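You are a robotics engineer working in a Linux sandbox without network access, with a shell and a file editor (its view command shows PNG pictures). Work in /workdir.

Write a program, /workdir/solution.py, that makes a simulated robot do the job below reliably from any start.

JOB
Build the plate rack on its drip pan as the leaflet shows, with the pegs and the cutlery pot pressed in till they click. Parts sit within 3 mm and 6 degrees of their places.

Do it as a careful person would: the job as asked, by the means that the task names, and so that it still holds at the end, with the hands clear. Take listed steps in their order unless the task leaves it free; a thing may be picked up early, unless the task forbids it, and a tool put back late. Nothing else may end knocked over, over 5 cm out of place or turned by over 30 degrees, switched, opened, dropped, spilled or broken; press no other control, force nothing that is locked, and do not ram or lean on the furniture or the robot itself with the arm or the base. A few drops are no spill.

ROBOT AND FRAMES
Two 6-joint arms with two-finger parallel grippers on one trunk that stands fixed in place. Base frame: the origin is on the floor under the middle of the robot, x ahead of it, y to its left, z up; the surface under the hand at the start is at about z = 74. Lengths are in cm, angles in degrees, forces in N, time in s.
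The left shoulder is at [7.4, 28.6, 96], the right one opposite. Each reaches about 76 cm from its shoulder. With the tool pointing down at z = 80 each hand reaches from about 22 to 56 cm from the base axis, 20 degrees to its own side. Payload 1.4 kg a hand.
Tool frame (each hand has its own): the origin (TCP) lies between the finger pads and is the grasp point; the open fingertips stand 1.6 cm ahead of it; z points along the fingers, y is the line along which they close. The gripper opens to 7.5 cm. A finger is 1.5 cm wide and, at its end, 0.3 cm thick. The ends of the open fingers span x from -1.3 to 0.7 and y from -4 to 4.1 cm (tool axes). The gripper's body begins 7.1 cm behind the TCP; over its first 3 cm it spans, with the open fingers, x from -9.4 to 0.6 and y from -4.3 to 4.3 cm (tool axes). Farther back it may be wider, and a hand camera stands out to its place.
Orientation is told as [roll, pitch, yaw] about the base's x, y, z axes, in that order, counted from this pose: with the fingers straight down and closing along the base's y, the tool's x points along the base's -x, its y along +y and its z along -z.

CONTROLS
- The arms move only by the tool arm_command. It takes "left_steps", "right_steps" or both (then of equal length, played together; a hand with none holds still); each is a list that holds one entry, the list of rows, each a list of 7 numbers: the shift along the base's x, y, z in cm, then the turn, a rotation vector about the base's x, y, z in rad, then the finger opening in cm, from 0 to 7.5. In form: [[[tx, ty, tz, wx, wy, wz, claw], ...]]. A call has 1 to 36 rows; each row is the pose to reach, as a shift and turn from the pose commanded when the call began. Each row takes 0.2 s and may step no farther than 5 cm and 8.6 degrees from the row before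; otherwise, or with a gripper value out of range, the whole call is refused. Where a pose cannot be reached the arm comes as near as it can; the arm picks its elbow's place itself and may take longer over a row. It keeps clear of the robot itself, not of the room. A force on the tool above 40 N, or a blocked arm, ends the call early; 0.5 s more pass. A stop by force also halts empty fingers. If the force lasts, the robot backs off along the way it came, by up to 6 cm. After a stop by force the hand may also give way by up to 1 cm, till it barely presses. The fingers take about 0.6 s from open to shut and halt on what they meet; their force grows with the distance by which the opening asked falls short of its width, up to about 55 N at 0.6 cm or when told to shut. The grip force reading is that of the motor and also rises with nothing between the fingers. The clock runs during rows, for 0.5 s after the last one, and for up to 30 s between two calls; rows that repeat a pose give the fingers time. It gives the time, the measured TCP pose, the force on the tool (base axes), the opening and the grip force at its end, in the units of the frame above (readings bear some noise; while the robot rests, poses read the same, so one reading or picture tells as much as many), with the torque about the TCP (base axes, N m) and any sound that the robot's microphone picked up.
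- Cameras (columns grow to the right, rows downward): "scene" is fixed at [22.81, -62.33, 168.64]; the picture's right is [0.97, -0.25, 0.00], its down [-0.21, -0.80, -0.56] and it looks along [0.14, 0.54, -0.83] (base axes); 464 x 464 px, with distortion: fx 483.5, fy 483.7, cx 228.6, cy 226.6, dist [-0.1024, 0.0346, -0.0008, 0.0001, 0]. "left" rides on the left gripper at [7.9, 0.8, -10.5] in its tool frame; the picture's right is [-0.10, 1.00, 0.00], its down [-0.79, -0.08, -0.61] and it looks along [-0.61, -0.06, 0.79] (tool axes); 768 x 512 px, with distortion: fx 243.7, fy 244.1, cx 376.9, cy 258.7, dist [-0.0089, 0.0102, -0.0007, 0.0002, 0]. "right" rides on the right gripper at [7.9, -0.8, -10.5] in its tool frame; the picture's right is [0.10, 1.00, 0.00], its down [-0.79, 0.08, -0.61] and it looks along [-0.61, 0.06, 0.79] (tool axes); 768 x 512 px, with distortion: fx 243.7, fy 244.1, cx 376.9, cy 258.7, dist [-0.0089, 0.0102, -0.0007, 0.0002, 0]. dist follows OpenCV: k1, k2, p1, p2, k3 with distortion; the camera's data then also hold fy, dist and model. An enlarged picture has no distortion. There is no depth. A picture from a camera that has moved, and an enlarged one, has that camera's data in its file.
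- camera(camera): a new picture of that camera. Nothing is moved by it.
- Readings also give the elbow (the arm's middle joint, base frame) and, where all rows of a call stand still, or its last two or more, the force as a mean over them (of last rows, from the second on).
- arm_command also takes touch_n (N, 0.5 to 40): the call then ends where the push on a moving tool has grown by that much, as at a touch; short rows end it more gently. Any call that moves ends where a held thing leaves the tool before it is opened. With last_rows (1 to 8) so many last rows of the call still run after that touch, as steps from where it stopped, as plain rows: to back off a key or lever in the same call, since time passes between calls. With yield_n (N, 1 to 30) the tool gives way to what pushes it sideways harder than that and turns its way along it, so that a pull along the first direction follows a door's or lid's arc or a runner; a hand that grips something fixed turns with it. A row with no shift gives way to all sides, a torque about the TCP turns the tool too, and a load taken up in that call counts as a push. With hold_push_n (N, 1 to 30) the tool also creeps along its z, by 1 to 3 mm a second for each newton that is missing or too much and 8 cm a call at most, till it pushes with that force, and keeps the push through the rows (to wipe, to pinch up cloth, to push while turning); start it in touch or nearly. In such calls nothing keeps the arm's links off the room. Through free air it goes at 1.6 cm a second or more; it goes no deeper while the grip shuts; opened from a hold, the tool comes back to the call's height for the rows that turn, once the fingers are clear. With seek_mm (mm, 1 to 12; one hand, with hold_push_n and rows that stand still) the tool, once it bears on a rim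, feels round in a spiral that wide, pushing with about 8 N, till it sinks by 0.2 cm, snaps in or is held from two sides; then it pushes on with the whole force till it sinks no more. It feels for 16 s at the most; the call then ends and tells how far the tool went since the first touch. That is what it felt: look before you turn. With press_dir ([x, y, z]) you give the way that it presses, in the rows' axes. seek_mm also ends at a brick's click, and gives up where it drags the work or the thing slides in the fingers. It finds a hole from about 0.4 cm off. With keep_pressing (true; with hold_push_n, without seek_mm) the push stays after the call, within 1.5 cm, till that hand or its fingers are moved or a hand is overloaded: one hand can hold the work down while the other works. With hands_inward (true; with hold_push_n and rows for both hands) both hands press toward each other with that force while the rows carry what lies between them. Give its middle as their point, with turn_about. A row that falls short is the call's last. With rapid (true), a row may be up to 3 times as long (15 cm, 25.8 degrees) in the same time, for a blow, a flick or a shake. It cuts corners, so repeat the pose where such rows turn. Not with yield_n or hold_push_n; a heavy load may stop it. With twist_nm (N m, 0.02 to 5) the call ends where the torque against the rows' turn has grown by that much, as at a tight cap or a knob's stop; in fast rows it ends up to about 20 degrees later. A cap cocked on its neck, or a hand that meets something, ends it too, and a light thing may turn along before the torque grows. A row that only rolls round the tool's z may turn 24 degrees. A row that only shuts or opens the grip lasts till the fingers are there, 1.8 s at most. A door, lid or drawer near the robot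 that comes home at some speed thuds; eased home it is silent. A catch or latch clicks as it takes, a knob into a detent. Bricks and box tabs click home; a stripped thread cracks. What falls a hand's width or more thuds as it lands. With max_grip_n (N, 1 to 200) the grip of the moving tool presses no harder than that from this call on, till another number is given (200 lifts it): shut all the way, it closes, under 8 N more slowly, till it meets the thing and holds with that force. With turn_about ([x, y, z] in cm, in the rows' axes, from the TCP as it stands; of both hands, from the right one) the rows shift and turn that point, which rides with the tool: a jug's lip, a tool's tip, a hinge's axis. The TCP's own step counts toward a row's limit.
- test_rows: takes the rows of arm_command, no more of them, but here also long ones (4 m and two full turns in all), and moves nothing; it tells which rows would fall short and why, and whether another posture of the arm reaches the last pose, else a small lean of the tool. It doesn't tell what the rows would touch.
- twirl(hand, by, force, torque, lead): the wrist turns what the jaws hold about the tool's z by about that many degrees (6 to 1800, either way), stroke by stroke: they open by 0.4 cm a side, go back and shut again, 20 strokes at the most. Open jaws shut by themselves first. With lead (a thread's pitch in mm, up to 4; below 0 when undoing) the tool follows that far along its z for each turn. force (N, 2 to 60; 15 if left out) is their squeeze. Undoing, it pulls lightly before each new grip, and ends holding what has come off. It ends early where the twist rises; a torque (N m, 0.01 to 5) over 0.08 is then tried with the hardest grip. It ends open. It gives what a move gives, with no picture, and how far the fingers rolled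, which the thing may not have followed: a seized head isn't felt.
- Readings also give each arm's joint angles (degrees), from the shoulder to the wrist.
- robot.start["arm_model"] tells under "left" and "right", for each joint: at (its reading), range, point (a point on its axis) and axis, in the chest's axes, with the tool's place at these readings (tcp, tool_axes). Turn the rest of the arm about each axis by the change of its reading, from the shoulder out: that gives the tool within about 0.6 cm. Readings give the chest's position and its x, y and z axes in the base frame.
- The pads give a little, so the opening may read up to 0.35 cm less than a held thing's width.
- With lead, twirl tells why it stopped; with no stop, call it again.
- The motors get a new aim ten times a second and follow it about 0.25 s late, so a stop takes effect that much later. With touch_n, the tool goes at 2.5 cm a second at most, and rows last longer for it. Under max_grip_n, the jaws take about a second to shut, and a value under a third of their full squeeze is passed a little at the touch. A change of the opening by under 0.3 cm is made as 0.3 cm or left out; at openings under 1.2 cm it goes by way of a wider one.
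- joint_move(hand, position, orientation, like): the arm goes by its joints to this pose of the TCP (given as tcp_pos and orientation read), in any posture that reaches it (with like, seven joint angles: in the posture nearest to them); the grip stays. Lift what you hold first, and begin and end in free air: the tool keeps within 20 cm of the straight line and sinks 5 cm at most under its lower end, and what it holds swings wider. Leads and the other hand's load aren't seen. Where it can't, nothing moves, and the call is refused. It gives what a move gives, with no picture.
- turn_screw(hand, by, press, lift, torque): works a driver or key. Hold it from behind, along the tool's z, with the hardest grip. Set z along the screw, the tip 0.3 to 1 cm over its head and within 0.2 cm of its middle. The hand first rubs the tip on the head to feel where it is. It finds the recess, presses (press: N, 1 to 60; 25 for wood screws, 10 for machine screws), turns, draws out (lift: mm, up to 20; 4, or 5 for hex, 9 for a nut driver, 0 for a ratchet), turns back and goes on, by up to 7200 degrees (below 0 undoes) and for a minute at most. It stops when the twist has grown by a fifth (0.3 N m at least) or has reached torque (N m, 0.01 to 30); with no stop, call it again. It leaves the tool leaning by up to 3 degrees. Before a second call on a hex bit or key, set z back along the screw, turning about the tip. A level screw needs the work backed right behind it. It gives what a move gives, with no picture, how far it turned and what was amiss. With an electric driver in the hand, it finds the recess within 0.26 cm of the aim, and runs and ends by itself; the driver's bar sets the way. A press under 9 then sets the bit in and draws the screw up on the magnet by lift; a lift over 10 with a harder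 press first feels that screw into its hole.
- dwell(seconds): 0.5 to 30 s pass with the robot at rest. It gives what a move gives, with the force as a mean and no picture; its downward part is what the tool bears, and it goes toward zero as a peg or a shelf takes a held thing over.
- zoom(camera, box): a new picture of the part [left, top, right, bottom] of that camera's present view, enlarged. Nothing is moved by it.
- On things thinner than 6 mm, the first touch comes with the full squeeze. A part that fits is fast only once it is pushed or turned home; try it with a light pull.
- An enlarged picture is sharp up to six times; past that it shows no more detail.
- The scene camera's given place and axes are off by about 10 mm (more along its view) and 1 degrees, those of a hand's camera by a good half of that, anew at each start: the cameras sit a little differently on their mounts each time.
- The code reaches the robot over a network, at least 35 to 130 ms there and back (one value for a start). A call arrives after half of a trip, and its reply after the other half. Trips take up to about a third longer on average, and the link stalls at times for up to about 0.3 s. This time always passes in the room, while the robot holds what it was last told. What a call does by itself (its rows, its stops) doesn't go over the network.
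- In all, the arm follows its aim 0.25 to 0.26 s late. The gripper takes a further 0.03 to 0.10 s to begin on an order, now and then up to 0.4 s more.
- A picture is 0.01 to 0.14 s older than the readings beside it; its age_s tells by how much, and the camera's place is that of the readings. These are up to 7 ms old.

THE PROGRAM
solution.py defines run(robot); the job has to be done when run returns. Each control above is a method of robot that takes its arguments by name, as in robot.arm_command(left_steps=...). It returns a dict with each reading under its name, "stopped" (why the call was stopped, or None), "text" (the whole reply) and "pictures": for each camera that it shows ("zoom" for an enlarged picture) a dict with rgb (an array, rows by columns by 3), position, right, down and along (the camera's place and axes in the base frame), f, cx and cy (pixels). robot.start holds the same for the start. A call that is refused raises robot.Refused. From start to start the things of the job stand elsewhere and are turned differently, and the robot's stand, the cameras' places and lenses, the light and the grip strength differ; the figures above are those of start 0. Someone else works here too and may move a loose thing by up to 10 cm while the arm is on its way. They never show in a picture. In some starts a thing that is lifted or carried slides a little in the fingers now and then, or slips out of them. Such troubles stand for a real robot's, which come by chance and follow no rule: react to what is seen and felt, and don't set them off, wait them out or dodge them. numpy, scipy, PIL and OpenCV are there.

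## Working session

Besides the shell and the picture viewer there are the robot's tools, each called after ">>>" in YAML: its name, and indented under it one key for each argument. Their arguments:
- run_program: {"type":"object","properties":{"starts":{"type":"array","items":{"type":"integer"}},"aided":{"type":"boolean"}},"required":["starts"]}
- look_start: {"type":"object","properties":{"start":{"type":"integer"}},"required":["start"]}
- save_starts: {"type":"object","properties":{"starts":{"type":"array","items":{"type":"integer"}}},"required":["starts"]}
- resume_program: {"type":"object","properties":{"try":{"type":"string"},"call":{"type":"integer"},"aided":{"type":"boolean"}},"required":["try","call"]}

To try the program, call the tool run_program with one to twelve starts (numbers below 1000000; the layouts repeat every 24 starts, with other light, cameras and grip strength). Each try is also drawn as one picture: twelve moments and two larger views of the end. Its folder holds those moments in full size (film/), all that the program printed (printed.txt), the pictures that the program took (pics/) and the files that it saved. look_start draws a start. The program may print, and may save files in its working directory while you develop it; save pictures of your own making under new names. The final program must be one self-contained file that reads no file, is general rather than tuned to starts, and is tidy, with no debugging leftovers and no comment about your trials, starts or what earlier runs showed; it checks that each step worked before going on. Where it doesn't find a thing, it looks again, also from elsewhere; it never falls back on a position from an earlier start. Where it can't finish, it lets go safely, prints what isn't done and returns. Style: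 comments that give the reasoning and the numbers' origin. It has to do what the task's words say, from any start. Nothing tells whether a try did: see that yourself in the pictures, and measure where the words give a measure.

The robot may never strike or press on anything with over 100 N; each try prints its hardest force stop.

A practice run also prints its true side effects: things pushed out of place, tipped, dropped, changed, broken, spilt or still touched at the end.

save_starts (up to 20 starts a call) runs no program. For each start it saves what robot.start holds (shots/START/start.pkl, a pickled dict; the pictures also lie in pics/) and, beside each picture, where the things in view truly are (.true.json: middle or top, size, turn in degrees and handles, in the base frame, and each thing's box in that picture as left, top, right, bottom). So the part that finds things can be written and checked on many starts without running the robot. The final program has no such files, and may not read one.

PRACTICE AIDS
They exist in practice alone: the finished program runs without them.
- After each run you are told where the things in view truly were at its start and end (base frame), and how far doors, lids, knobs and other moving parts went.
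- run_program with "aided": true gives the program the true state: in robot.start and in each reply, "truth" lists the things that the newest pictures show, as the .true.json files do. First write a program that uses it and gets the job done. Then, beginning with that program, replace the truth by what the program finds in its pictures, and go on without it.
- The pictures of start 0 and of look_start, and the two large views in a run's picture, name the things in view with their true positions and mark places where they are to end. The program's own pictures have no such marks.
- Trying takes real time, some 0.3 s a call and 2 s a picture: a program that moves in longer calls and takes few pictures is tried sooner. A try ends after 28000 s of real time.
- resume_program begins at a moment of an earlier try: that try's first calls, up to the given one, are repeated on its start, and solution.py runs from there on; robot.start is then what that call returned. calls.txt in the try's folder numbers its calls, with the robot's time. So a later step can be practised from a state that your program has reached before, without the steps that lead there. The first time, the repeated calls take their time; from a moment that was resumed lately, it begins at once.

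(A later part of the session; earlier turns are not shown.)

```bash
cd /workdir && cat src/f_arm.py src/g_plan.py src/h_grasp.py src/j_job.py
```

```text
# ---------------------------------------------------------------------------------------------
# One arm: its errors, its moves and its camera
# ---------------------------------------------------------------------------------------------

# The true pose differs from the read one by: joint offsets; a wobble of the joints that changes
# as they move; sag under weight; a step of the arm's base; and a step of the camera's mount.
# The priors are the task's figures, shared out as fits to pictures of the kit share them out.
OFFSETS, WOBBLE, SAG, BASE, MOUNT = slice(0, 6), slice(6, 12), slice(12, 19), slice(19, 25), slice(25, 31)
WOBBLE_COV = np.diag(np.radians([0.08, 0.1, 0.1, 0.15, 0.15, 0.15]) ** 2)
ARM_PRIOR = block_diag(np.diag(np.radians([0.8, 0.8, 0.8, 1.8, 2.2, 2.8]) ** 2), WOBBLE_COV,
                       np.diag(np.radians([0.1, 0.15, 0.4, 0.8, 0.2, 0.2, 0.2]) ** 2),
                       spread(0.5, (0.8, 1.0, 0)), spread(0.6, 0.6))
FULL_OPEN = 7.5
# The joints are springs with friction: N m per rad that they trail their aim, and twice the lag
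# (rad) that friction alone leaves. Both come from the joint readings under a push and in free air.
STIFFNESS = np.degrees([2.0, 6.2, 7.0, 0.23, 0.18, 0.1])
STICKING = np.radians([0.2, 0.3, 0.9, 1.1, 0.4, 0.6])
# Parts of the camera's picture to enlarge. They leave out most of the black gripper, which
# would make the camera overexpose the rest.
WIDE, CLOSE = [84, 0, 684, 400], [168, 0, 600, 288]


class Failed(Exception):
    """A step did not work out; the job looks again and tries anew."""


class Arm:
    def __init__(self, robot, side, world):
        self.robot, self.side, self.world = robot, side, world
        self.linkage = Linkage(robot.start["arm_model"][side], np.array(robot.start["chest position"]))
        self.errors, self.slot, self.q = np.zeros(len(ARM_PRIOR)), None, None
        self.load = np.zeros(6)  # N m on the joints from what the hand pushes on
        world.enter(self, ARM_PRIOR)
        self.take(robot.start)
        self.given_mount, self.opening, self.heard = None, FULL_OPEN, ""

    # -- From readings to true poses and back

    def sag_slopes(self, q):
        """Joint turns per sag number: four joints flex with their load, three lie on one side of their play."""
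        torque = (self.linkage.weight_torques(q) + self.load)[..., None] * np.eye(6)
        return np.concatenate([torque[..., 1:5], np.tanh(torque[..., 3:] / 0.1)], -1)

    def joint_errors(self, q):
        return self.errors[OFFSETS] + self.errors[WOBBLE] + self.sag_slopes(q) @ self.errors[SAG]

    def amend(self, step):
        self.errors = self.errors + step
        self.stance = nudged(pose(self.linkage.base), self.errors[BASE]) @ pose(-self.linkage.base)
        self.true_q = self.q + self.joint_errors(self.q)
        self.tool = self.stance @ self.linkage.chain(self.true_q)[0]

    @property
    def mount(self):
        return nudged(self.given_mount, self.errors[MOUNT])

    @property
    def eye(self):
        return self.tool @ self.mount

    def tool_slopes(self):
        jacobian, out = self.linkage.jacobian(self.true_q), np.zeros((6, len(self.errors)))
        out[:, OFFSETS] = out[:, WOBBLE] = jacobian
        out[:, SAG], out[:, BASE] = jacobian @ self.sag_slopes(self.q), carried(self.tool[:3, 3] - self.linkage.base)
        return out

    def mount_slopes(self):
        out = np.zeros((6, len(self.errors)))
        out[:, MOUNT] = in_axes(self.tool)
        return out

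    def joints_for(self, tools):
        """The joint readings at which the tool truly has these poses."""
        q = self.linkage.joints(inv(self.stance) @ tools)
        return q - self.joint_errors(q - self.errors[OFFSETS])

    def tools_at(self, q):
        return self.stance @ self.linkage.chain(q + self.joint_errors(q))[0]

    def unsettle(self, keep, size=1.0):
        """Part of the wobble is drawn anew, `size` times as wide as in free air."""
        slot = self.slot[WOBBLE]
        self.world.remap(slot, self.world.wide(slot, keep * np.eye(6)), (1 - keep ** 2) * size ** 2 * WOBBLE_COV)
        step = np.zeros(len(self.errors))
        step[WOBBLE] = (keep - 1) * self.errors[WOBBLE]
        self.amend(step)

    def take(self, reply):
        orientation = Rotation.from_euler("xyz", reply[self.side + "_orientation"], degrees=True).as_matrix()
        self.read = pose(reply[self.side + "_tcp_pos"], orientation @ FINGERS_DOWN)
        self.width = reply[self.side + "_grip_width"]
        self.force = np.array(reply.get(self.side + "_mean force") or reply[self.side + "_ft_force"], float)
        before, self.q = self.q, self.linkage.joints(self.read)
        # The wobble is mostly new after the joints have turned by 20 degrees.
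        self.unsettle(1.0 if before is None else 0.93 * math.exp(-norm(self.q - before) / 0.35))

    # -- Moves

    def send(self, steps, opening=None, **options):
        """Play steps from the commanded pose; returns why the robot stopped early, or None."""
        self.opening = float(np.clip(self.opening if opening is None else opening, 0, FULL_OPEN))
        rows = [[*map(float, step), self.opening] for step in steps]
        reply = self.robot.arm_command(**{self.side + "_steps": [rows]}, **options)
        self.take(reply)
        self.heard += reply["text"]
        return reply["stopped"]

    def follow(self, legs, pace=3.5):
        """Go along legs of joint readings at up to `pace` cm a row. The arm lags a quarter of a
        second and would cut corners, so each leg starts and ends slowly."""
        poses = []
        for leg in legs:
            tools = self.linkage.chain(leg)[0]
            steps = np.array([gap(b, a) for a, b in zip(tools, tools[1:])])
            run = np.r_[0, np.cumsum(np.maximum(norm(steps[:, :3]) / pace, norm(steps[:, 3:]) / 0.125))]
            speeds = np.minimum(1, np.arange(1, math.ceil(run[-1]) + 3) * 0.4)
            at = np.cumsum(np.minimum(speeds, speeds[::-1]))
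            poses.extend(self.linkage.chain(np.array([np.interp(at * run[-1] / at[-1], run, q) for q in leg.T]).T)[0])
        start = self.read
        for first in range(0, len(poses), 36):
            why = self.send([gap(tool, start) for tool in poses[first:first + 36]])
            start = poses[first:first + 36][-1]
            if why:
                raise Failed(f"the {self.side} arm {why}")

    def line(self, tool, pace=2.0):
        """Move the tool straight to a true pose."""
        step = gap(tool, self.tool)
        leg = self.joints_for(np.array([nudged(self.tool, step * part) for part in np.linspace(0, 1, 12)]))
        if self.linkage.slack(leg[-1]) < 0.5:
            raise Failed(f"the {self.side} arm is at the end of its reach")
        self.follow([leg], pace)

    def settle(self, tool, points, within, tries=3):
        """Bring the given points (tool frame) to within so many cm of their places. Friction leaves
        each joint short of its aim, but by the same amount whenever it arrives the same way. So the
        aim is shifted by what is missing, and approached anew from 8 mm above."""
        for _ in range(tries):
            if norm(apply(tool, points) - apply(self.tool, points)).max() < within:
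                return
            q = self.joints_for(tool)
            back = np.linalg.solve(self.linkage.jacobian(q), [0, 0, 0.8, 0, 0, 0])
            back = np.where(back < -1e-3, -1, 1) * np.clip(abs(back), STICKING, 0.06)
            steps = [gap(at, self.read) for at in self.linkage.chain(q + np.outer([1, 1, 0.5, 0.15, 0], back))[0]]
            if norm(steps[-1][:3]) > 1.5 or norm(steps[-1][3:]) > 0.06:
                self.line(tool)
            elif self.send(steps):
                raise Failed(f"the {self.side} arm met something")

    def push(self, aim, tool, force, through):
        """Move the aim (a pose in terms of the readings) to where the springs of the joints hold the
        tool at its true pose against an upward force on the line through a point. Returns the aim."""
        _, points, axes = self.linkage.chain(self.q)
        self.load = (np.cross(through - points, force * UP) * axes).sum(-1) / 100
        after = self.linkage.chain(self.joints_for(tool) - self.load / STIFFNESS)[0]
        step = gap(after, aim)
        parts = np.linspace(0, 1, 3 + int(norm(step[3:]) / 0.05))[1:]
        why = self.send([step * part for part in [*parts, 1, 1]])
        if why:
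            raise Failed(f"the {self.side} arm {why}")
        return after

    def grip(self, opening, **options):
        self.send([np.zeros(6)], opening, **options)

    # -- The camera

    def picture(self, box):
        picture = next(iter(self.robot.zoom(camera=self.side, box=box)["pictures"].values()))
        if self.given_mount is None:
            self.given_mount = inv(self.read) @ camera_pose(picture)
        self.q = self.linkage.joints(camera_pose(picture) @ inv(self.given_mount))  # finer than the readings
        self.amend(0)
        view = View(picture, self.eye)
        view.arm, view.q = self, self.q
        return view


# ---------------------------------------------------------------------------------------------
# Keeping clear: the hand as balls, the room as boxes and rods
# ---------------------------------------------------------------------------------------------

FAR = 4.0  # cm of clearance beyond which more makes no difference


def balls_along(start, end, count):
    return np.linspace(start, end, count)


def hand_balls(opening):
    """Rows of x, y, z and radius in the tool's frame."""
    finger = np.vstack([
        balls_along((0.45, 0.15, 1.4, 0.2), (0.2, 0.4, -1.5, 0.4), 5),
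        balls_along((0.0, 0.6, -2.6, 0.6), (-0.6, 1.25, -5.8, 1.25), 3),
        balls_along((-0.4, 0.15, 1.4, 0.2), (-3.0, 0.4, -1.5, 0.45), 6),
        balls_along((-4.0, 0.6, -2.8, 0.65), (-8.4, 1.2, -6.0, 1.25), 4),
        [(-1.4, 0.4, -1.4, 0.45), (-2.0, 0.8, -3.4, 0.8), (-3.6, 1.25, -5.6, 1.25)]]) + [0, opening / 2, 0, 0]
    palm = [(x, y, -8.0, 1.35) for x in (-8.4, -5.8, -3.2, -0.7) for y in (-3.2, -1.1, 1.1, 3.2)]
    return np.vstack([finger, finger * [1, -1, 1, 1], palm,
                      balls_along((-4.4, 0, -11.5, 3.1), (-4.4, 0, -17.5, 3.3), 3),
                      balls_along((0.0, 0, -11.5, 1.1), (6.0, 0, -11.5, 1.1), 4), [(8.5, 0, -11.3, 2.4)]])


def shape_balls(shape):
    """Balls along each solid's longest axis, as thick as the solid."""
    balls = []
    for middle, half in zip(shape.middles, shape.halves):
        run = np.where(np.arange(3) == half.argmax(), half, 0)
        radius = np.sort(half)[1]
        run = run * (1 - 0.6 * radius / half.max())
        balls.append(balls_along((*(middle - run), radius), (*(middle + run), radius), int(2 * half.max() / max(radius, 0.6)) + 1))
    return np.vstack(balls)


class Room:
    """A snapshot of what there is to run into."""

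    def __init__(self, solids):
        self.solids = [(shape, inv(frame)) for shape, frame in solids]

    def distance(self, points):
        flat = points.reshape(-1, 3)
        out = flat[:, 2] - TABLE_Z
        for shape, back in self.solids:
            local = apply(back, flat)
            low, high = (shape.middles - shape.halves).min(0), (shape.middles + shape.halves).max(0)
            near = np.flatnonzero(((local > low - 2 * FAR) & (local < high + 2 * FAR)).all(1))
            off = np.abs(local[near, None] - shape.middles)
            off[:, shape.round, :2] = norm(off[:, shape.round, :2])[..., None] * [1, 0]
            off -= shape.halves
            out[near] = np.minimum(out[near], (norm(np.maximum(off, 0)) + np.minimum(off.max(-1), 0)).min(-1))
        return out.reshape(points.shape[:-1])

    def clearance(self, arm, tools, balls):
        """For each tool pose: how near the balls, the wrist's motors or the forearm come to anything."""
        _, joint, axis = arm.linkage.chain(arm.linkage.joints(tools))
        links = np.stack([joint[:, 4] + 7 * axis[:, 4], joint[:, 3], 0.8 * joint[:, 3] + 0.2 * joint[:, 2]], 1)
        points = np.concatenate([balls[:, :3] @ tools[:, :3, :3].transpose(0, 2, 1) + tools[:, None, :3, 3], links], 1)
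        return np.minimum(FAR, (self.distance(points) - np.r_[balls[:, 3], 4, 4, 4]).min(1))

    def route(self, arm, goal, balls):
        """Legs of joint readings from where the arm is to the goal: the shortest way, over a few
        poses above and inward of both ends, that keeps 2 cm clear once it has left the ends."""
        ends = np.array([arm.tool, goal])
        vias = [ends]
        for end in [*ends, nudged(arm.tool, gap(goal, arm.tool) / 2)]:
            inward = unit((arm.linkage.base - end[:3, 3]) * [1, 1, 0])
            vias.append([pose(up * UP + back * inward) @ end for up in (2, 4, 8, 13, 19) for back in (0, 6, 14)])
        vias.append([tool_pose(arm.linkage.base + yawed(way) @ [32, 0, 6], way, 25) for way in (-50, -25, 0, 25, 50)])
        tools = np.concatenate(vias)
        q, free = arm.joints_for(tools), self.clearance(arm, tools, balls)
        usable = (arm.linkage.slack(q) > 3) & (free > min(2.0, free[:2].min()))
        usable[:2] = True
        q, tools = q[usable], tools[usable]
        cost = norm(tools[:, None, :3, 3] - tools[:, :3, 3]) + 12 * norm(q[:, None] - q) + 6
        checked = {}
        while True:
            lengths, before = dijkstra(cost, indices=0, return_predecessors=True)
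            if np.isinf(lengths[1]):
                raise Failed(f"the {arm.side} arm finds no free way")
            hops, node = [], 1
            while node:
                hops, node = [(before[node], node)] + hops, before[node]
            for a, b in hops:
                if (a, b) not in checked:
                    checked[a, b] = leg = np.linspace(q[a], q[b], int(cost[a, b] / 1.5))
                    along = arm.tools_at(leg)
                    wanted = np.minimum(2.0, (free[:2] + 0.25 * norm(along[:, None, :3, 3] - ends[:, :3, 3])).min(1))
                    if (self.clearance(arm, along, balls) < wanted - 0.15).any():
                        cost[a, b] = np.inf
                        break
            else:
                return [checked[hop] for hop in hops]


# ---------------------------------------------------------------------------------------------
# Ways to hold the parts
# ---------------------------------------------------------------------------------------------

class Handling:
    """How a kind of part is held: its width between the fingers, the turns about its z that leave
    it looking the same, how far it is lifted to come free, and grasps with their drawbacks."""

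    def __init__(self, width, spare, spins, lift, grasps):
        self.width, self.opening, self.lift = width, min(FULL_OPEN, width + spare), lift
        self.spins = np.array([pose(rotation=yawed(spin)) for spin in spins])
        self.grasps, self.drawbacks = np.array([g for g, _ in grasps]), np.array([d for _, d in grasps])


def bar_grasps(offsets):
    """Across the bar, with the fingertips' lowest corner 4 mm above what it lies on."""
    return [(tool_pose([x, 0, 0.4 + 1.6 * math.cos(tilt) + 0.6 * abs(math.sin(tilt))], heading, lean),
             0.03 * abs(lean - 10) + 0.12 * abs(x))
            for heading in (0, 180) for x in offsets for lean in (-15, 0, 10, 20, 30, 40, 48)
            for tilt in [math.radians(lean)]]


def rod_grasps(heights, leans):
    return [(tool_pose([0, 0, z], 0, lean), 0.03 * abs(lean - 15) + 0.2 * k) for k, z in enumerate(heights) for lean in leans]


ROUND = range(0, 360, 12)
PEG_LEANS = (0, 15, 25, 35, 42, 49, 56)
HANDLING = {
    "foot": Handling(FOOT[1], 1.8, (0, 180), 3.0, bar_grasps((0, -2, 2, -4, 4))),
    "plain rail": Handling(RAIL[1], 1.8, (0, 180), 3.0, bar_grasps((0, -2, 2, -4, 4, -6, 6))),
    "green rail": Handling(RAIL[1], 1.8, (0,), 3.0, bar_grasps((0, -2, 2, -4, 4, -6, 6))),
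    "long peg": Handling(2 * PEG_RADIUS, 1.9, ROUND, 3.0, rod_grasps(PEG_HEIGHT["long peg"] - np.array([1.5, 3.0]), PEG_LEANS)),
    "short peg": Handling(2 * CAP_RADIUS, 1.7, ROUND, 3.0, rod_grasps([PEG_HEIGHT["short peg"] - CAP_HEIGHT / 2], PEG_LEANS)),
    "pot": Handling(2 * POT_RADIUS, 1.6, ROUND, 3.5, rod_grasps((4.5, 6.0, 3.0), (50, 54, 58))),
}


def stances(arm, room, kind, frame, grasps=None):
    """For each grasp of a part at this pose: the cost of the best spin (inf if none will do) and that spin."""
    how = HANDLING[kind]
    grasps = how.grasps if grasps is None else grasps
    tools = frame @ how.spins @ grasps[:, None]
    heights = np.array([pose(up * UP) for up in (0, how.lift / 2, how.lift)])[:, None, None]
    q = arm.joints_for(heights @ tools)
    slack, free = arm.linkage.slack(q).min(0), np.full(tools.shape[:2], -1.0)
    within = slack > 3
    if within.any():
        free[within] = room.clearance(arm, (heights @ tools)[:, within].reshape(-1, 4, 4),
                                      hand_balls(how.opening)).reshape(3, -1).min(0)
    cost = 6 / np.maximum(slack, 1) + 0.25 / np.maximum(free, 0.1) + 0.3 * norm(q[0, ..., 4:])
    cost[free < 0.2] = np.inf
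    return cost.min(1), how.spins[cost.argmin(1)]


# ---------------------------------------------------------------------------------------------
# The job
# ---------------------------------------------------------------------------------------------

LEAFLET = Shape(plain=[((-30, 5, 16), (54, 10, 34))])
CHEST = Shape(plain=[((0, 0, 84.5), (28, 90, 11))])
SLIDE = spread((0.6, 0.05, 0.6), (0.5, 5, 0.5))
SHOVE = spread((1.2, 1.2, 0.05), (0.3, 0.3, 5))


class Job:
    def __init__(self, robot):
        self.world = World()
        self.arms = self.left, self.right = [Arm(robot, side, self.world) for side in ("left", "right")]
        self.pan = self.stand = None

    def room(self, *without):
        solids = [(thing.shape, thing.frame) for thing in self.world.things if not thing.holder and thing not in without]
        if self.stand:
            solids.append((LEAFLET, self.stand.frame @ pose((0, 20, 0), turn([-0.38, 0, 0]))))
        return Room(solids + [(CHEST, pose())])

    def held(self, arm):
        return next((thing for thing in self.world.things if thing.holder is arm), None)

    def travel(self, arm, goal):
        balls, load = hand_balls(max(arm.width, arm.opening)), self.held(arm)
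        if load:
            own = shape_balls(load.shape)
            balls = np.r_[balls, np.c_[apply(load.frame, own[:, :3]), own[:, 3]]]
        arm.follow(self.room().route(arm, goal, balls))

    def park(self, arm):
        way = math.copysign(55, arm.linkage.base[1])
        goal = tool_pose(arm.linkage.base + yawed(way) @ [27, 0, 3], way, 10)
        if norm(gap(goal, arm.tool)) > 5:
            self.travel(arm, goal)

    def look(self, arm, box, watch=None, fingers=False):
        watch, view = watch or {}, arm.picture(box)
        if fingers:
            self.world.see_fingers(arm, view)
        view.cover_gripper(arm.mount, arm.width, 0.2)
        load = self.held(arm)
        if load:
            self.world.loosen([load], spread(0.015, 0.1))
        order = sorted(self.world.things, key=lambda thing: (thing.kind not in ("pan", "stand"), thing is load))
        seen = [thing for thing in order if self.world.see(thing, arm, view, watch.get(thing))]
        view.eye = arm.eye
        self.view = view
        return seen

    def choose(self, thing, target):
        best = (np.inf,)
        how = HANDLING[thing.kind]
        for arm in self.arms:
            room = self.room(thing)
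            there, spins = stances(arm, room, thing.kind, thing.frame)
            here, end_spins = stances(arm, room, thing.kind, target)
            cost = there + here + how.drawbacks
            k = cost.argmin()
            if cost[k] < best[0]:
                best = (cost[k], arm, spins[k] @ how.grasps[k], end_spins[k] @ inv(spins[k]))
        if np.isinf(best[0]):
            raise Failed(f"no grasp serves for the {thing.kind}")
        return best[1:]

    def pick(self, arm, thing, grasp):
        how = HANDLING[thing.kind]
        self.park(self.right if arm is self.left else self.left)
        arm.opening = how.opening
        self.travel(arm, raised(thing.frame @ grasp, how.lift))
        if thing not in self.look(arm, WIDE, {thing: SHOVE}):
            raise Failed(f"the {thing.kind} is not where it was")
        arm.settle(raised(thing.frame @ grasp, how.lift), [(0, 0, 0)], 0.3)
        arm.line(thing.frame @ grasp)
        if thing not in self.look(arm, CLOSE, {thing: SHOVE}):
            raise Failed(f"the {thing.kind} is not between the fingers")
        arm.settle(thing.frame @ grasp, [(0, 0, 0)], 0.12, 3)
        arm.grip(0)
        if abs(arm.width - how.width + 0.15) > 0.45:
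            raise Failed(f"the fingers missed the {thing.kind}")
        self.world.hand_over(thing, arm)
        self.world.loosen([thing], in_axes(grasp) @ spread((0.08, 0.3, 0.08), (2, 0.7, 2)) @ in_axes(grasp).T)
        arm.line(raised(arm.tool, how.lift))
        if thing not in self.look(arm, CLOSE, {thing: in_axes(grasp) @ SLIDE @ in_axes(grasp).T}):
            raise Failed(f"the {thing.kind} is not in the hand")

    def line_up(self, arm, thing, goal, points, within):
        slide = in_axes(inv(thing.frame)) @ SLIDE @ in_axes(inv(thing.frame)).T
        for _ in range(6):
            if thing not in self.look(arm, WIDE if "peg" not in thing.kind else CLOSE, {thing: slide}):
                raise Failed(f"the {thing.kind} is not in the hand")
            if norm(apply(goal(), points) - apply(thing.pose, points)).max() < within:
                return
            arm.settle(goal() @ inv(thing.frame), apply(thing.frame, points), 0.6 * within)

    def let_go(self, arm, thing):
        how = HANDLING[thing.kind]
        self.world.hand_over(thing, None)
        arm.grip(how.opening)
        self.world.loosen([thing], spread(0.12, 1))
        arm.unsettle(0, 1.5)
        arm.line(raised(arm.tool, how.lift))
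```

```bash
cd /workdir && cat src/i_find.py; for f in dev/lib.py dev/dbg.py dev/harness.py dev/exp_build1.py dev/exp_press1.py dev/exp_survey.py dev/t_find.py dev/surv.py dev/crop.py tmp/s3.py; do echo "## $f"; cat $f; done
```

```text
# ---------------------------------------------------------------------------------------------
# Finding a thing whose place is unknown
# ---------------------------------------------------------------------------------------------

TABLE_LOW, TABLE_HIGH = np.array([8, -70]), np.array([82, 86])  # all that the arms can get at
PLAN_LEVEL, PLAN_SCALE = TABLE_Z + 1.8, 8  # plans are drawn for the height of a rail, at 8 pixels a cm
ON_SOMETHING = TABLE_Z + 0.4               # midway between the table and a board
CONVINCING = 0.45                          # things rate 0.55 to 0.8 where they are, and under 0.4 elsewhere


class Look:
    """What a kind of thing is sought by: its resting pose and how unsure that is (in its own axes),
    the outline that shows from above at one height, and the turns that this outline cannot tell."""

    def __init__(self, rest, cov, rows, turns=(0,), sweep=180):
        self.rest, self.cov, self.rows, self.turns, self.sweep = rest, cov, rows, turns, sweep


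def top_rows(kind, z):
    rows = SHAPES[kind].outline(np.array([0, 0, 1000.0]))
    return rows[(abs(rows[:, 2] - z) < 0.01) & (abs(rows[:, 5]) < 0.1)]


def lying(radius, length):
    """A round part on its side, with its axis along x."""
    return pose((-length / 2, 0, ON_SOMETHING + radius), turn([0, math.pi / 2, 0]))


def peg_look(length):
    rows = [stroke([(0, side * PEG_RADIUS, 0), (0, side * PEG_RADIUS, length)], (0, side, 0)) for side in (-1, 1)]
    rows += [stroke([(0, -0.5, z), (0, 0.5, z)], (0, 0, z), spacing=0.2) for z in (-0.6, length)]
    return Look(lying(PEG_RADIUS, length), spread((1.5, 0.5, 0.8), (3, 6, 0.1)), np.vstack(rows), (0, 180))


FLAT = spread((0.6, 0.6, 0.02), (0.02, 0.02, 2))
LOOKS = {
    "pan": Look(pose(TABLE_Z * UP), FLAT, top_rows("pan", PAN_RIM)),
    "stand": Look(pose(TABLE_Z * UP), FLAT, top_rows("stand", BOARD[2]), sweep=360),
    "board": Look(pose(TABLE_Z * UP), FLAT, top_rows("board", BOARD[2])),
    "foot": Look(pose(ON_SOMETHING * UP), spread(0.5, (10, 2, 2)), top_rows("foot", FOOT[2])),
    "plain rail": Look(pose(ON_SOMETHING * UP), spread(0.5, (6, 2, 2)), top_rows("plain rail", RAIL[2])),
    "green rail": Look(pose(ON_SOMETHING * UP), spread(0.5, (6, 2, 2)), top_rows("plain rail", RAIL[2]), (0, 180)),
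    "pot": Look(lying(POT_RADIUS, POT_HEIGHT), spread((0.4, 0.8, 0.8), (12, 3, 0.1)), None, range(0, 360, 30)),
    **{kind: peg_look(height) for kind, height in PEG_HEIGHT.items()},
}


def plan_of(view, things):
    """The view as from a camera in the same place that looks straight down, so that a flat outline
    looks alike wherever it lies. The known things are masked, except the flat ones that others lie on."""
    foot = view.eye[:2, 3]
    low, high = np.maximum(TABLE_LOW, foot.round() - 48), np.minimum(TABLE_HIGH, foot.round() + 48)
    x, y = np.meshgrid(np.arange(low[0], high[0], 1 / PLAN_SCALE), np.arange(high[1], low[1], -1 / PLAN_SCALE))
    pixels = view.project(np.dstack([x, y, 0 * x + PLAN_LEVEL]))
    plan = View({"rgb": view.sample(pixels, view.rgb), "f": PLAN_SCALE * (view.eye[2, 3] - PLAN_LEVEL),
                 "cx": PLAN_SCALE * (foot[0] - low[0]), "cy": PLAN_SCALE * (high[1] - foot[1])},
                pose(view.eye[:3, 3], np.diag([1, -1, -1])))
    plan.faint, plan.covered = view.faint, np.uint8(~view.shows(pixels))
    corners = np.array(list(itertools.product((-1, 1), repeat=3)))
    for thing in things:
        for middle, half in zip(thing.shape.middles, thing.shape.halves):
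            points = apply(thing.pose, middle + corners * (half + 0.15))
            if half[2] > 0.5 and points[:, 2].max() < view.eye[2, 3] - 3:
                cv2.fillConvexPoly(plan.covered, cv2.convexHull(plan.project(points).astype(np.int32)), 1)
    return plan


def outline_scores(look, plan, yaws):
    """How well the outline meets edges, for each yaw and every fourth pixel. What is masked gets
    the score of plain clutter, so that a thing is neither lost nor made up there."""
    maps, pad, clutter = plan.edge_maps(4), 25 * PLAN_SCALE // 2, 0.25
    height, width = maps.shape[1:]
    maps = np.pad(np.where(plan.covered[::2, ::2], np.float32(clutter), maps), ((0, 0), (pad, pad), (pad, pad)),
                  constant_values=clutter)
    rows = look.rows[::len(look.rows) // 110 + 1]
    scores = np.zeros((len(yaws), height // 2, width // 2), np.float32)
    for score, yaw in zip(scores, yaws):
        at, normal, _, _ = plan.lay_out(rows, pose((*plan.eye[:2, 3], 0), yawed(yaw)) @ look.rest)
        for layer, (x, y) in zip(edge_bins(normal), np.round((at - plan.centre) / 2).astype(int).clip(-pad, pad) + pad):
            score += maps[layer, y:y + height:2, x:x + width:2]
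    return scores / len(rows)


def dot_scores(plan):
    """How thickly small dark dots lie, for every fourth pixel: the pot is known by its holes."""
    light = cv2.GaussianBlur(plan.lab[..., 0], (0, 0), 0.7)
    xx, yy, xy = (cv2.Sobel(light, -1, *order, scale=0.25) for order in ((2, 0), (0, 2), (1, 1)))
    hollow = np.maximum(0, (xx + yy) / 2 - np.hypot((xx - yy) / 2, xy)) ** 2 * (plan.covered == 0)
    return cv2.GaussianBlur(hollow / (hollow + 4), (0, 0), 1.5 * PLAN_SCALE)[None, ::4, ::4]


def sightings(look, plan, count):
    """The best few spots in the plan, as scores and poses on the floor."""
    yaws = np.arange(0, look.sweep, 3.0)
    scores = dot_scores(plan) if look.rows is None else outline_scores(look, plan, yaws)
    level = apply(look.rest, (0, 0, 0) if look.rows is None else look.rows[0, :3])[2]
    peaks = np.argwhere(scores == ndimage.maximum_filter(scores, (7, 5, 5), mode="wrap"))
    return [(scores[k, y, x], pose((*plan.on_level((4 * x + 0.5, 4 * y + 0.5), level)[:2], 0), yawed(yaws[k])))
            for k, y, x in peaks[np.argsort(-scores[tuple(peaks.T)])[:count]]]


def replay(views):
    """Each view in turn, while its arm is thought of as being where it took it."""
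    for view in views:
        arm, now = view.arm, view.arm.q
        arm.q = view.q
        arm.unsettle(0)
        view.eye = arm.eye
        yield view
        arm.q = now
        arm.unsettle(0)


def is_green(thing, view):
    """By the hue of its top: bare wood has 70 to 100 degrees in Lab, the green rail about 175."""
    pixels = view.project(apply(thing.frame, np.linspace((-13, 0.9, RAIL[2]), (13, 0.9, RAIL[2]), 40)))
    shown = view.shows(pixels)
    return shown.any() and yaw_of(np.median(view.sample(pixels[:, None], view.lab)[shown, 0, 1:], 0) @ yawed(45)[:2, :2]) % 360 > 90


def rating(world, thing, views):
    """Fit the thing in the first view and, if it shows there, in the rest. Tells how well its
    outline and its marks meet edges; a thing of which little shows rates lower."""
    if not all([world.see(thing, view.arm, view) for view in replay(views[:1])]):
        return 0
    if "rail" in thing.kind and is_green(thing, views[0]) != ("green" in thing.kind):
        return 0
    fits = [thing.last_fit]
    for view in replay(views[1:]):
        world.see(thing, view.arm, view)
        fits += [thing.last_fit] if thing.last_fit else []
    others = Room([(other.shape, other.pose) for other in world.things if other is not thing])
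    if others.distance(apply(thing.frame, 0.6 * thing.shape.middles[:1]))[0] < -0.1:
        return 0
    met, marked = np.concatenate([fit.met for fit in fits]), np.concatenate([fit.marked for fit in fits])
    marked = marked if marked.any() else ~marked
    return math.sqrt(met.sum() / (len(met) + 30) * met[marked].sum() / (marked.sum() + 10))


def candidates(world, look, views):
    """Distinct spots, the likeliest first, each with the views, led by the one that shows it."""
    seen = [(score, spot, view) for view in replay(views) for score, spot in sightings(look, plan_of(view, world.things), 5)]
    taken = []
    for _, spot, view in sorted(seen, key=lambda sighting: -sighting[0]):
        if sum(norm(spot[:2, 3] - other[:2, 3]) < 2.5 and abs(spot[:2, 0] @ other[:2, 1]) < 0.12 for other in taken) < 2:
            taken.append(spot)
            yield spot, [view] + [other for other in views if other is not view]


def find(world, kind, views, report=None):
    """Enter the thing of this kind that the views show best and return it, or None."""
    look, before, best = LOOKS[kind], world.state(), (CONVINCING, None, None)
    for count, (spot, order) in enumerate(itertools.islice(candidates(world, look, views), 12), 1):
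        for yaw in look.turns:
            frame = spot @ pose(rotation=yawed(yaw)) @ look.rest
            thing = world.enter(Thing(kind, frame), in_axes(frame) @ look.cov @ in_axes(frame).T + spread((0.5, 0.5, 0), 0))
            value = rating(world, thing, order)
            if report is not None:
                report.append((value, thing.frame))
            if value > best[0]:
                best = (value, thing, world.state())
            world.revert(before)
        if best[1] and count * len(look.turns) >= 6:
            break
    world.revert(best[2] or before)
    return best[1]
## dev/lib.py
import glob,sys,pickle,time,json
sys.path.insert(0,'/workdir/dev')
from mont import mont
for _f in sorted(glob.glob('/workdir/src/[a-z]_*.py')):
    exec(compile(open(_f).read(),_f,'exec'),globals())
np.set_printoptions(precision=2,suppress=True,linewidth=170)
## dev/dbg.py
from lib import *
def draw(world,view,things=None):
    im=view.rgb.copy()
    for t in things or world.things:
        rows=world.outline(view,t.shape,t)(t.pose)
        for p in view.project(apply(t.pose,rows[:,:3])): cv2.circle(im,tuple(int(x) for x in np.round(p*4)),3,(255,0,0) if t.holder else (0,0,255),-1,cv2.LINE_AA,2)
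    return im
def truth_things(truth):
    out=[];pegs=[]
    for t in truth:
        n=t['name'];c=np.array(t['centre']);k={'drip pan':'pan','rack foot':'foot'}.get(n,n)
        if 'peg' in k: pegs.append((k,c,t['yaw']));continue
        h={'pan':.7,'foot':1.85}.get(k,.9)
        out.append((k,pose(c-[0,0,h],yawed(t['yaw']+(90 if k=='foot' else 0))),t['tilt']))
    L=np.array([c for k,c,_ in pegs if k=='long peg'])
    if len(L)==8:
        u=np.linalg.svd(L[:,:2]-L[:,:2].mean(0))[2][0];u=u*-np.sign(u[1]);R=yawed(yaw_of(u))
        out.append(('stand',pose(np.r_[L[:,:2].mean(0),74]-R@[0,9.375,0],R),0))
    return out
def deg(s): return s*[1,1,1,57.3,57.3,57.3]
## dev/harness.py
from dbg import *
import os,re,copy,traceback,builtins
LOG=open('log.txt','w');CALLS=[]
def say(*a): print(*a,file=LOG,flush=True)
def both(*a): say(*a);print(*a,flush=True)
class Tap:
    def __init__(s,r): s.r=r;s.start=r.start;s.Refused=r.Refused;s.n=0;s.truth=r.start.get('truth');s.t=0
    def __getattr__(s,name):
        def call(**k):
            out=getattr(s.r,name)(**k);s.n+=1;s.truth=out.get('truth') or s.truth;s.t=out.get('t',s.t)
            CALLS.append((name,k,{a:b for a,b in out.items() if a!='pictures'}))
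            for p in (out.get('pictures') or {}).values(): s.pic=p
            snd=[l for l in out['text'].split('\n') if re.search('sound|heard|click|thud',l)]
            if out.get('stopped') or snd: say(f'  [{s.n}] STOP/SOUND',out.get('stopped'),snd)
            return out
        return call
def snapshot(job):
    memo={id(a.robot):None for a in job.arms};memo.update({id(s):s for s in SHAPES.values()})
    return copy.deepcopy(job.world,memo)
def install():
    os.makedirs('look',exist_ok=True);look=Job.look;see=World.see;line=[]
    def see2(self,thing,arm,view,astray=None):
        before=inv(arm.eye)@thing.pose;ok=see(self,thing,arm,view,astray);f=thing.last_fit
        if f: line.append(f'{thing.kind[:2]}{"*" if thing.holder else ""}{"+" if ok else "-"}{f.support*100:.0f}/{f.marks*100:.0f}:{norm(f.step[:3]):.2f}')
        return ok
    def look2(self,arm,*a,**k):
        del line[:];pre=snapshot(self);out=look(self,arm,*a,**k);n=arm.robot.n
        say(f'  [{n}] look {arm.side[0]}',' '.join(line))
        cv2.imwrite(f'look/{n:04d}.jpg',draw(self.world,self.view)[:,:,::-1],[1,88])
        pic=dict(arm.robot.pic);pic['rgb']=cv2.imencode('.jpg',pic['rgb'],[1,96])[1]
        pickle.dump(dict(pre=pre,post=snapshot(self),pic=pic,side=arm.side),open(f'look/{n:04d}.pkl','wb'))
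        return out
    Job.look=look2;World.see=see2
def finish(): pickle.dump(CALLS,open('calls.pkl','wb'))
def restore(robot,path):
    w=pickle.load(open(path,'rb'))['post'];job=Job.__new__(Job);job.world=w
    job.arms=job.left,job.right=w.members[:2]
    for a in job.arms:
        a.robot=robot
        if not hasattr(a,'load'): a.load=np.zeros(6)
    for t in w.things:
        if t.kind!='stand' and not getattr(t,'pegs',None): t.shape=SHAPES[t.kind]
        if t.kind in('pan','stand'): setattr(job,t.kind,t)
    return job
## dev/exp_build1.py
import sys; sys.path.insert(0,'/workdir/dev')
from harness import *
import lib
def run(robot):
    install();robot=Tap(robot)
    try: main(robot)
    except Exception: both(traceback.format_exc()[-900:])
    finish()
def main(robot):
    job=Job(robot);w=job.world;L,R=job.arms
    for k,T,tilt in truth_things(robot.start['truth']):
        t=w.enter(Thing(k,T),spread((.4,.4,.02),(.02,.02,1.5)) if k in('pan','stand') else spread(.5,(6,6,2)))
        if k=='pan': job.pan=t
        if k=='stand': job.stand=t
    pan=job.pan;p=pan.frame[:3,3]
    for arm,other in((R,L),(L,R)):
        job.park(other)
        for i,(h,l,d,z) in enumerate(((0,25,16,98),(40,15,8,94),(-40,35,14,92),(0,45,14,90))):
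            tgt=p if arm is L else (p+job.stand.frame[:3,3])/2
            way=yaw_of(tgt-arm.linkage.base)+h
            T=tool_pose([*(tgt-yawed(way)@[d*.5,0,0])[:2],z+(4 if arm is R else 0)],way,l)
            if arm.linkage.slack(arm.joints_for(T))<5: continue
            job.travel(arm,T);job.look(arm,WIDE,fingers=i<2)
    def err(t,goal): return deg(gap(t.pose,goal))
    def descend(arm,t,goal,steps,tag):
        for d in steps:
            a=arm.read;why=arm.send([[0,0,-d,0,0,0]]*3)
            say(f'  [{robot.n}] {tag} down {d} err',err(t,goal()),'F',arm.force.round(1))
            if why or 'click' in arm.heard or arm.force[2]>30: break
    feet=sorted([t for t in w.things if t.kind=='foot'],key=lambda t:t.frame[1,3])
    rails=sorted([t for t in w.things if t.kind=='plain rail'],key=lambda t:t.frame[1,3])+[t for t in w.things if t.kind=='green rail']
    plan=[(feet[0],pose((12,0,PAN_FLOOR),yawed(90)),.9),(feet[1],pose((-12,0,PAN_FLOOR),yawed(90)),.9)]+[(r,pose((0,y,PAN_FLOOR+FOOT[2])),2.0) for r,y in zip(rails,(6.8,0,-6.8))]
    for t,local,h in plan:
        arm,grasp,spin=job.choose(t,pan.frame@local);goal=lambda:pan.frame@local@spin
        say('==',t.kind,arm.side,grasp[:3,3],grasp[:3,2])
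        job.pick(arm,t,grasp);say('  inhand',deg(gap(inv(t.frame),grasp)),arm.width)
        pts=[(x,0,0) for x in((-8,8) if t.kind=='foot' else(-12,12))]
        job.travel(arm,raised(goal(),3.5)@inv(t.frame))
        job.look(arm,WIDE);arm.line(raised(goal(),h)@inv(t.frame))
        job.line_up(arm,t,lambda:raised(goal(),h),pts,.1);say('  lined',err(t,goal()))
        descend(arm,t,goal,[.3]*3+[.2] if h<1 else [.3,.3,.5,.5,.4,.2],'')
        job.look(arm,WIDE);say('  seated',err(t,goal()))
        job.let_go(arm,t);job.look(arm,WIDE);both(t.kind,'left',err(t,goal()),robot.t)
    slots=list(STAND_SLOTS)
    for slot,rail,x in((4,0,-7.5),(5,0,-2.5),(6,0,2.5),(8,2,-7.5)):
        kind,(sx,sy)=STAND_SLOTS[slot];slots.remove(STAND_SLOTS[slot]);job.stand.shape=stand_shape(slots)
        t=w.spawn(kind,job.stand,pose((sx,sy,COLLAR_TOP)),spread(.04,1));rail=rails[rail]
        x*=np.sign(rail.frame[:3,0]@pan.frame[:3,0]);local=pose((x,0,RAIL[2]))
        arm,grasp,spin=job.choose(t,rail.frame@local);goal=lambda:aligned(rail.frame@local,2,UP)@spin
        say('==',t.kind,arm.side,grasp[:3,3],grasp[:3,2])
        job.pick(arm,t,grasp);say('  inhand',deg(gap(inv(t.frame),grasp)),arm.width)
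        job.look(arm,[300,60,480,180])
        job.travel(arm,raised(goal(),3.5)@inv(t.frame))
        job.look(arm,WIDE);arm.line(raised(goal(),1.7)@inv(t.frame))
        job.line_up(arm,t,lambda:raised(goal(),1.7),[(0,0,-TENON)],.06);say('  lined',err(t,goal()))
        arm.heard='';descend(arm,t,goal,[.3]*14,'')
        arm.unsettle(0,4);job.look(arm,CLOSE);say('  seated',err(t,goal()))
        while arm.force[2]>4: arm.send([[0,0,.3,0,0,0]]*3)
        job.let_go(arm,t);job.look(arm,CLOSE);both(t.kind,'left',err(t,goal()),robot.t,'click' in arm.heard)
## dev/exp_press1.py
import sys; sys.path.insert(0,'/workdir/dev')
from harness import *
import lib
def run(robot):
    install();robot=Tap(robot)
    try: main(robot)
    except Exception: both(traceback.format_exc()[-900:])
    finish()
def main(robot):
    job=restore(robot,'/workdir/runs/010_start1/look/0262.pkl');w=job.world;L,R=job.arms;pan=job.pan
    rails=sorted([t for t in w.things if 'rail' in t.kind],key=lambda t:-t.frame[0,3])
    def err(t,goal): return deg(gap(t.pose,goal))
    slots=list(STAND_SLOTS)
    for slot,rail,x,below in((4,0,-7.5,1.5),(5,0,-2.5,4),(6,0,2.5,4),(8,2,-7.5,0),(9,2,-2.5,0)):
        kind,(sx,sy)=STAND_SLOTS[slot];slots.remove(STAND_SLOTS[slot]);job.stand.shape=stand_shape(slots)
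        if below: HANDLING[kind]=Handling(1.3,1.9,ROUND,3.0,rod_grasps([10.4-below],PEG_LEANS))
        t=w.spawn(kind,job.stand,pose((sx,sy,COLLAR_TOP)),spread(.04,1));rail=rails[rail]
        x*=np.sign(rail.frame[:3,0]@pan.frame[:3,0]);local=pose((x,0,RAIL[2]))
        arm,grasp,spin=job.choose(t,rail.frame@local);goal=lambda:aligned(rail.frame@local,2,UP)@spin
        both('==',t.kind,arm.side,grasp[:3,3],grasp[:3,2])
        job.pick(arm,t,grasp);say('  inhand',deg(gap(inv(t.frame),grasp)),arm.width)
        job.travel(arm,raised(goal(),3.5)@inv(t.frame))
        job.look(arm,WIDE);arm.line(raised(goal(),1.7)@inv(t.frame))
        for attempt in range(3):
            for k in range(4):
                job.look(arm,CLOSE);e=gap(t.pose@pose((0,0,-TENON)),raised(goal(),.4));say('  line',deg(e))
                if norm(e[:2])<.05: break
                for j in range(3):
                    arm.settle(raised(goal(),1.7)@inv(t.frame),apply(t.frame,[(0,0,-TENON)]),.04,1)
                    e=gap(t.pose@pose((0,0,-TENON)),raised(goal(),.4));say('    settle',deg(e))
                    if norm(e[:2])<.04: break
            arm.heard='';aim=arm.read;top=arm.read
            for k in range(8):
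                why=arm.send([[0,0,-.07*i,0,0,0] for i in(1,2,3,3,3)]);aim=raised(aim,-.21)
                say(f'  [{robot.n}] down',err(t,goal()),'F',arm.force.round(1),'lag',deg(gap(aim,arm.read)))
                if arm.read[2,3]-aim[2,3]>.2 or arm.force[2]>5: break
            arm.unsettle(.5,2);job.look(arm,CLOSE);say('  touch',err(t,goal()))
            if err(t,goal())[2]<1.1: break
            arm.line(raised(goal(),2.5)@inv(t.frame));arm.line(raised(goal(),1.7)@inv(t.frame))
        slide=in_axes(inv(t.frame))@spread((.1,.02,.1),(.2,2,.2))@in_axes(inv(t.frame)).T
        for force in (5,8,11,14,17,20,23,26,29,32):
            h=err(t,goal())[2]
            aim=arm.push(aim,raised(goal(),h)@inv(t.frame),force,t.pose[:3,3])
            e0=err(t,goal());arm.unsettle(.7,2);w.loosen([t],slide);job.look(arm,CLOSE)
            say(f'  [{robot.n}] push {force} pre',e0,'post',err(t,goal()),'F',arm.force.round(1),'inhand',deg(gap(inv(t.frame),grasp))[3:])
            if 'click' in arm.heard: break
        h=err(t,goal())[2];aim=arm.push(aim,raised(goal(),h)@inv(t.frame),0,t.pose[:3,3])
        arm.unsettle(0,2);job.look(arm,CLOSE);say('  relaxed',err(t,goal()),arm.force,'sag',np.degrees(arm.errors[SAG]))
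        job.let_go(arm,t);job.look(arm,CLOSE);both(t.kind,'left',err(t,goal()),robot.t,'click' in arm.heard,force)
## dev/exp_survey.py
import sys; sys.path.insert(0,'/workdir/dev')
from harness import *
def run(robot):
    robot=Tap(robot);job=Job(robot);out=[];seen={}
    try:
        for arm,other in (job.arms,job.arms[::-1]):
            sg=-np.sign(arm.linkage.base[1]);job.park(other)
            for st in [(a,27,100,12,0) for a in (55,35,5,-25,-50)]+[(a,35,101,25,h) for a,h in((-40,0),(-15,25),(15,-25),(40,20))]+[(45,30,93,20,-30),(15,22,95,0,0)]:
                a,r,z,l,h=st
                T=tool_pose([*(arm.linkage.base+yawed(sg*a)@[r,0,0])[:2],z],sg*(a+h),l)
                if arm.linkage.slack(arm.joints_for(T))<3: print('skip',st);continue
                job.travel(arm,T);arm.picture(WIDE);pic=dict(robot.pic);pic['rgb']=cv2.imencode('.png',pic['rgb'])[1]
                for t in robot.truth: seen[t['name'],tuple(t['centre'])]=t
                out.append(dict(side=arm.side,st=st,pic=pic,reply=CALLS[-2][2]))
    except Exception: print(traceback.format_exc()[-500:])
    pickle.dump(dict(start={k:v for k,v in robot.start.items() if k!='pictures'},views=out,truth=list(seen.values())),open('survey.pkl','wb'))
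## dev/t_find.py
from surv import *
KEEP=[(35,27,100,12,0),(5,27,100,12,0),(-15,35,101,25,25),(15,35,101,25,-25),(40,35,101,25,20),(45,30,93,20,-30),(-40,35,101,25,0)]
def views_of(s,keep=KEEP):
    D=load(s);robot=Fake(D['start']);job=Job(robot);views=[]
    for v in D['views']:
        if v['st'] not in keep or (v['side']=='right' and v['st'][0]==-40): continue
        arm=visit(job,robot,v);view=arm.picture(WIDE)
        if sum(x.arm is arm for x in views)<2: job.world.see_fingers(arm,view)
        view.cover_gripper(arm.mount,arm.width,.2);view.st=v['st'];view.eye=arm.eye;views.append(view)
    return D,job,views
def match(k,T,tr):
    for kk,U,_ in tr:
        if kk==k and norm(T[:2,3]-U[:2,3])<2 and abs(wrap(yaw_of(T[:,0])-yaw_of(U[:,0]),360 if k in('green rail','stand') else 180))<5: return True
if __name__=='__main__':
    for s in map(int,sys.argv[1:]):
        D,job,views=views_of(s);tr=truth_things(D['truth']);w=job.world;t0=time.time();print('--',s)
        for k in ('pan','stand','green rail','plain rail','plain rail','foot','foot','board','pot'):
            rep=[];t=find(w,k,views,rep)
            print(f'{k[:7]:7}',t and (k in('board','pot') and np.r_[t.frame[:3,3].round(1),round(yaw_of(t.frame[:,2 if k=='pot' else 0]))] if False else '' if match(k,t.frame,tr) else np.r_[t.frame[:3,3].round(1),round(yaw_of(t.frame[:,2 if k=='pot' else 0]))]),' '.join(f'{v*100:.0f}{"T" if match(k,T,tr) else ""}' for v,T in rep if v),'|',round(time.time()-t0))
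        ims=[draw(w,v) for v in replay(views)];mont(ims,f'/workdir/tmp/f{s}.png',4,.6)
        for v in views: v.maps={}
        for a in job.arms: a.robot=None
        pickle.dump(w,open(f'/workdir/tmp/world{s}.pkl','wb'))
## dev/surv.py
from dbg import *
class Fake:
    def __init__(s,start): s.start=start;s.pic=None
    def zoom(s,**k): return {'pictures':{'zoom':s.pic}}
def load(start,run='013'):
    D=pickle.load(open(f'/workdir/runs/{run}_start{start}/survey.pkl','rb'))
    for v in D['views']: v['pic']['rgb']=cv2.imdecode(v['pic']['rgb'],1)
    return D
def visit(job,robot,v):
    arm=getattr(job,v['side']);arm.take(v['reply']);robot.pic=v['pic'];return arm
## dev/crop.py
from dbg import *
def snap(run,n):
    S=pickle.load(open(glob.glob(f'/workdir/runs/{run}')[0]+f'/look/{n:04d}.pkl','rb'));w=S['post'];arm=[m for m in w.members[:2] if m.side==S['side']][0]
    for a in w.members[:2]:
        if not hasattr(a,'load'): a.load=np.zeros(6)
    pic=dict(S['pic']);pic['rgb']=cv2.imdecode(pic['rgb'],1);v=View(pic,arm.eye);v.cover_gripper(arm.mount,arm.width,.2)
    return w,arm,v
def crop(w,v,t,frame,centre,half,size=420,shape=None,dots=True):
    c=v.project(apply(frame,centre));h=half*v.f/apply(inv(v.eye)@frame,centre)[2];k=size/2/h
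    im=cv2.warpAffine(v.rgb,np.array([[k,0,size/2-k*c[0]],[0,k,size/2-k*c[1]]]),(size,size),flags=cv2.INTER_CUBIC)
    rows=w.outline(v,shape or t.shape,t)(frame)
    if dots:
        for p in (v.project(apply(frame,rows[:,:3]))-c)*k+size/2: cv2.circle(im,tuple(int(x) for x in np.round(p*4)),5,(0,0,255),-1,cv2.LINE_AA,2)
    return im
def refit(w,v,t,shape=None,cov=spread(.15,1)):
    f=v.fit(w.outline(v,shape or t.shape,t),t.pose,cov)
    return (nudged(t.pose,f.step),f) if f else (t.pose,None)
## tmp/s3.py
import sys;sys.path.insert(0,'/workdir/dev')
from t_find import *
from crop import crop
def reload(s,keep=KEEP):
    D,job,views=views_of(s,keep);w=pickle.load(open(f'/workdir/tmp/world{s}.pkl','rb'));arms={a.side:a for a in w.members[:2]}
    for v in views: v.arm=arms[v.arm.side]
    for t in w.things: t.shape=SHAPES[t.kind]
    return D,w,views
if __name__=='__main__':
    ims=[]
    for s in (7,0,5):
        D,w,views=reload(s);t=[t for t in w.things if t.kind=='pot'][0];c=[]
        for v in replay(views):
            p=v.project(apply(t.frame,(0,0,4)))
            if v.shows(p,30): c.append((norm(v.eye[:3,3]-t.frame[:3,3]),crop(w,v,t,t.frame,(0,0,4),7.5)))
        ims+=[im for _,im in sorted(c,key=lambda x:x[0])[:4]];ims+=[0*ims[0]]*(-len(ims)%4)
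    mont(ims,'/workdir/tmp/a.png',4,1)
```

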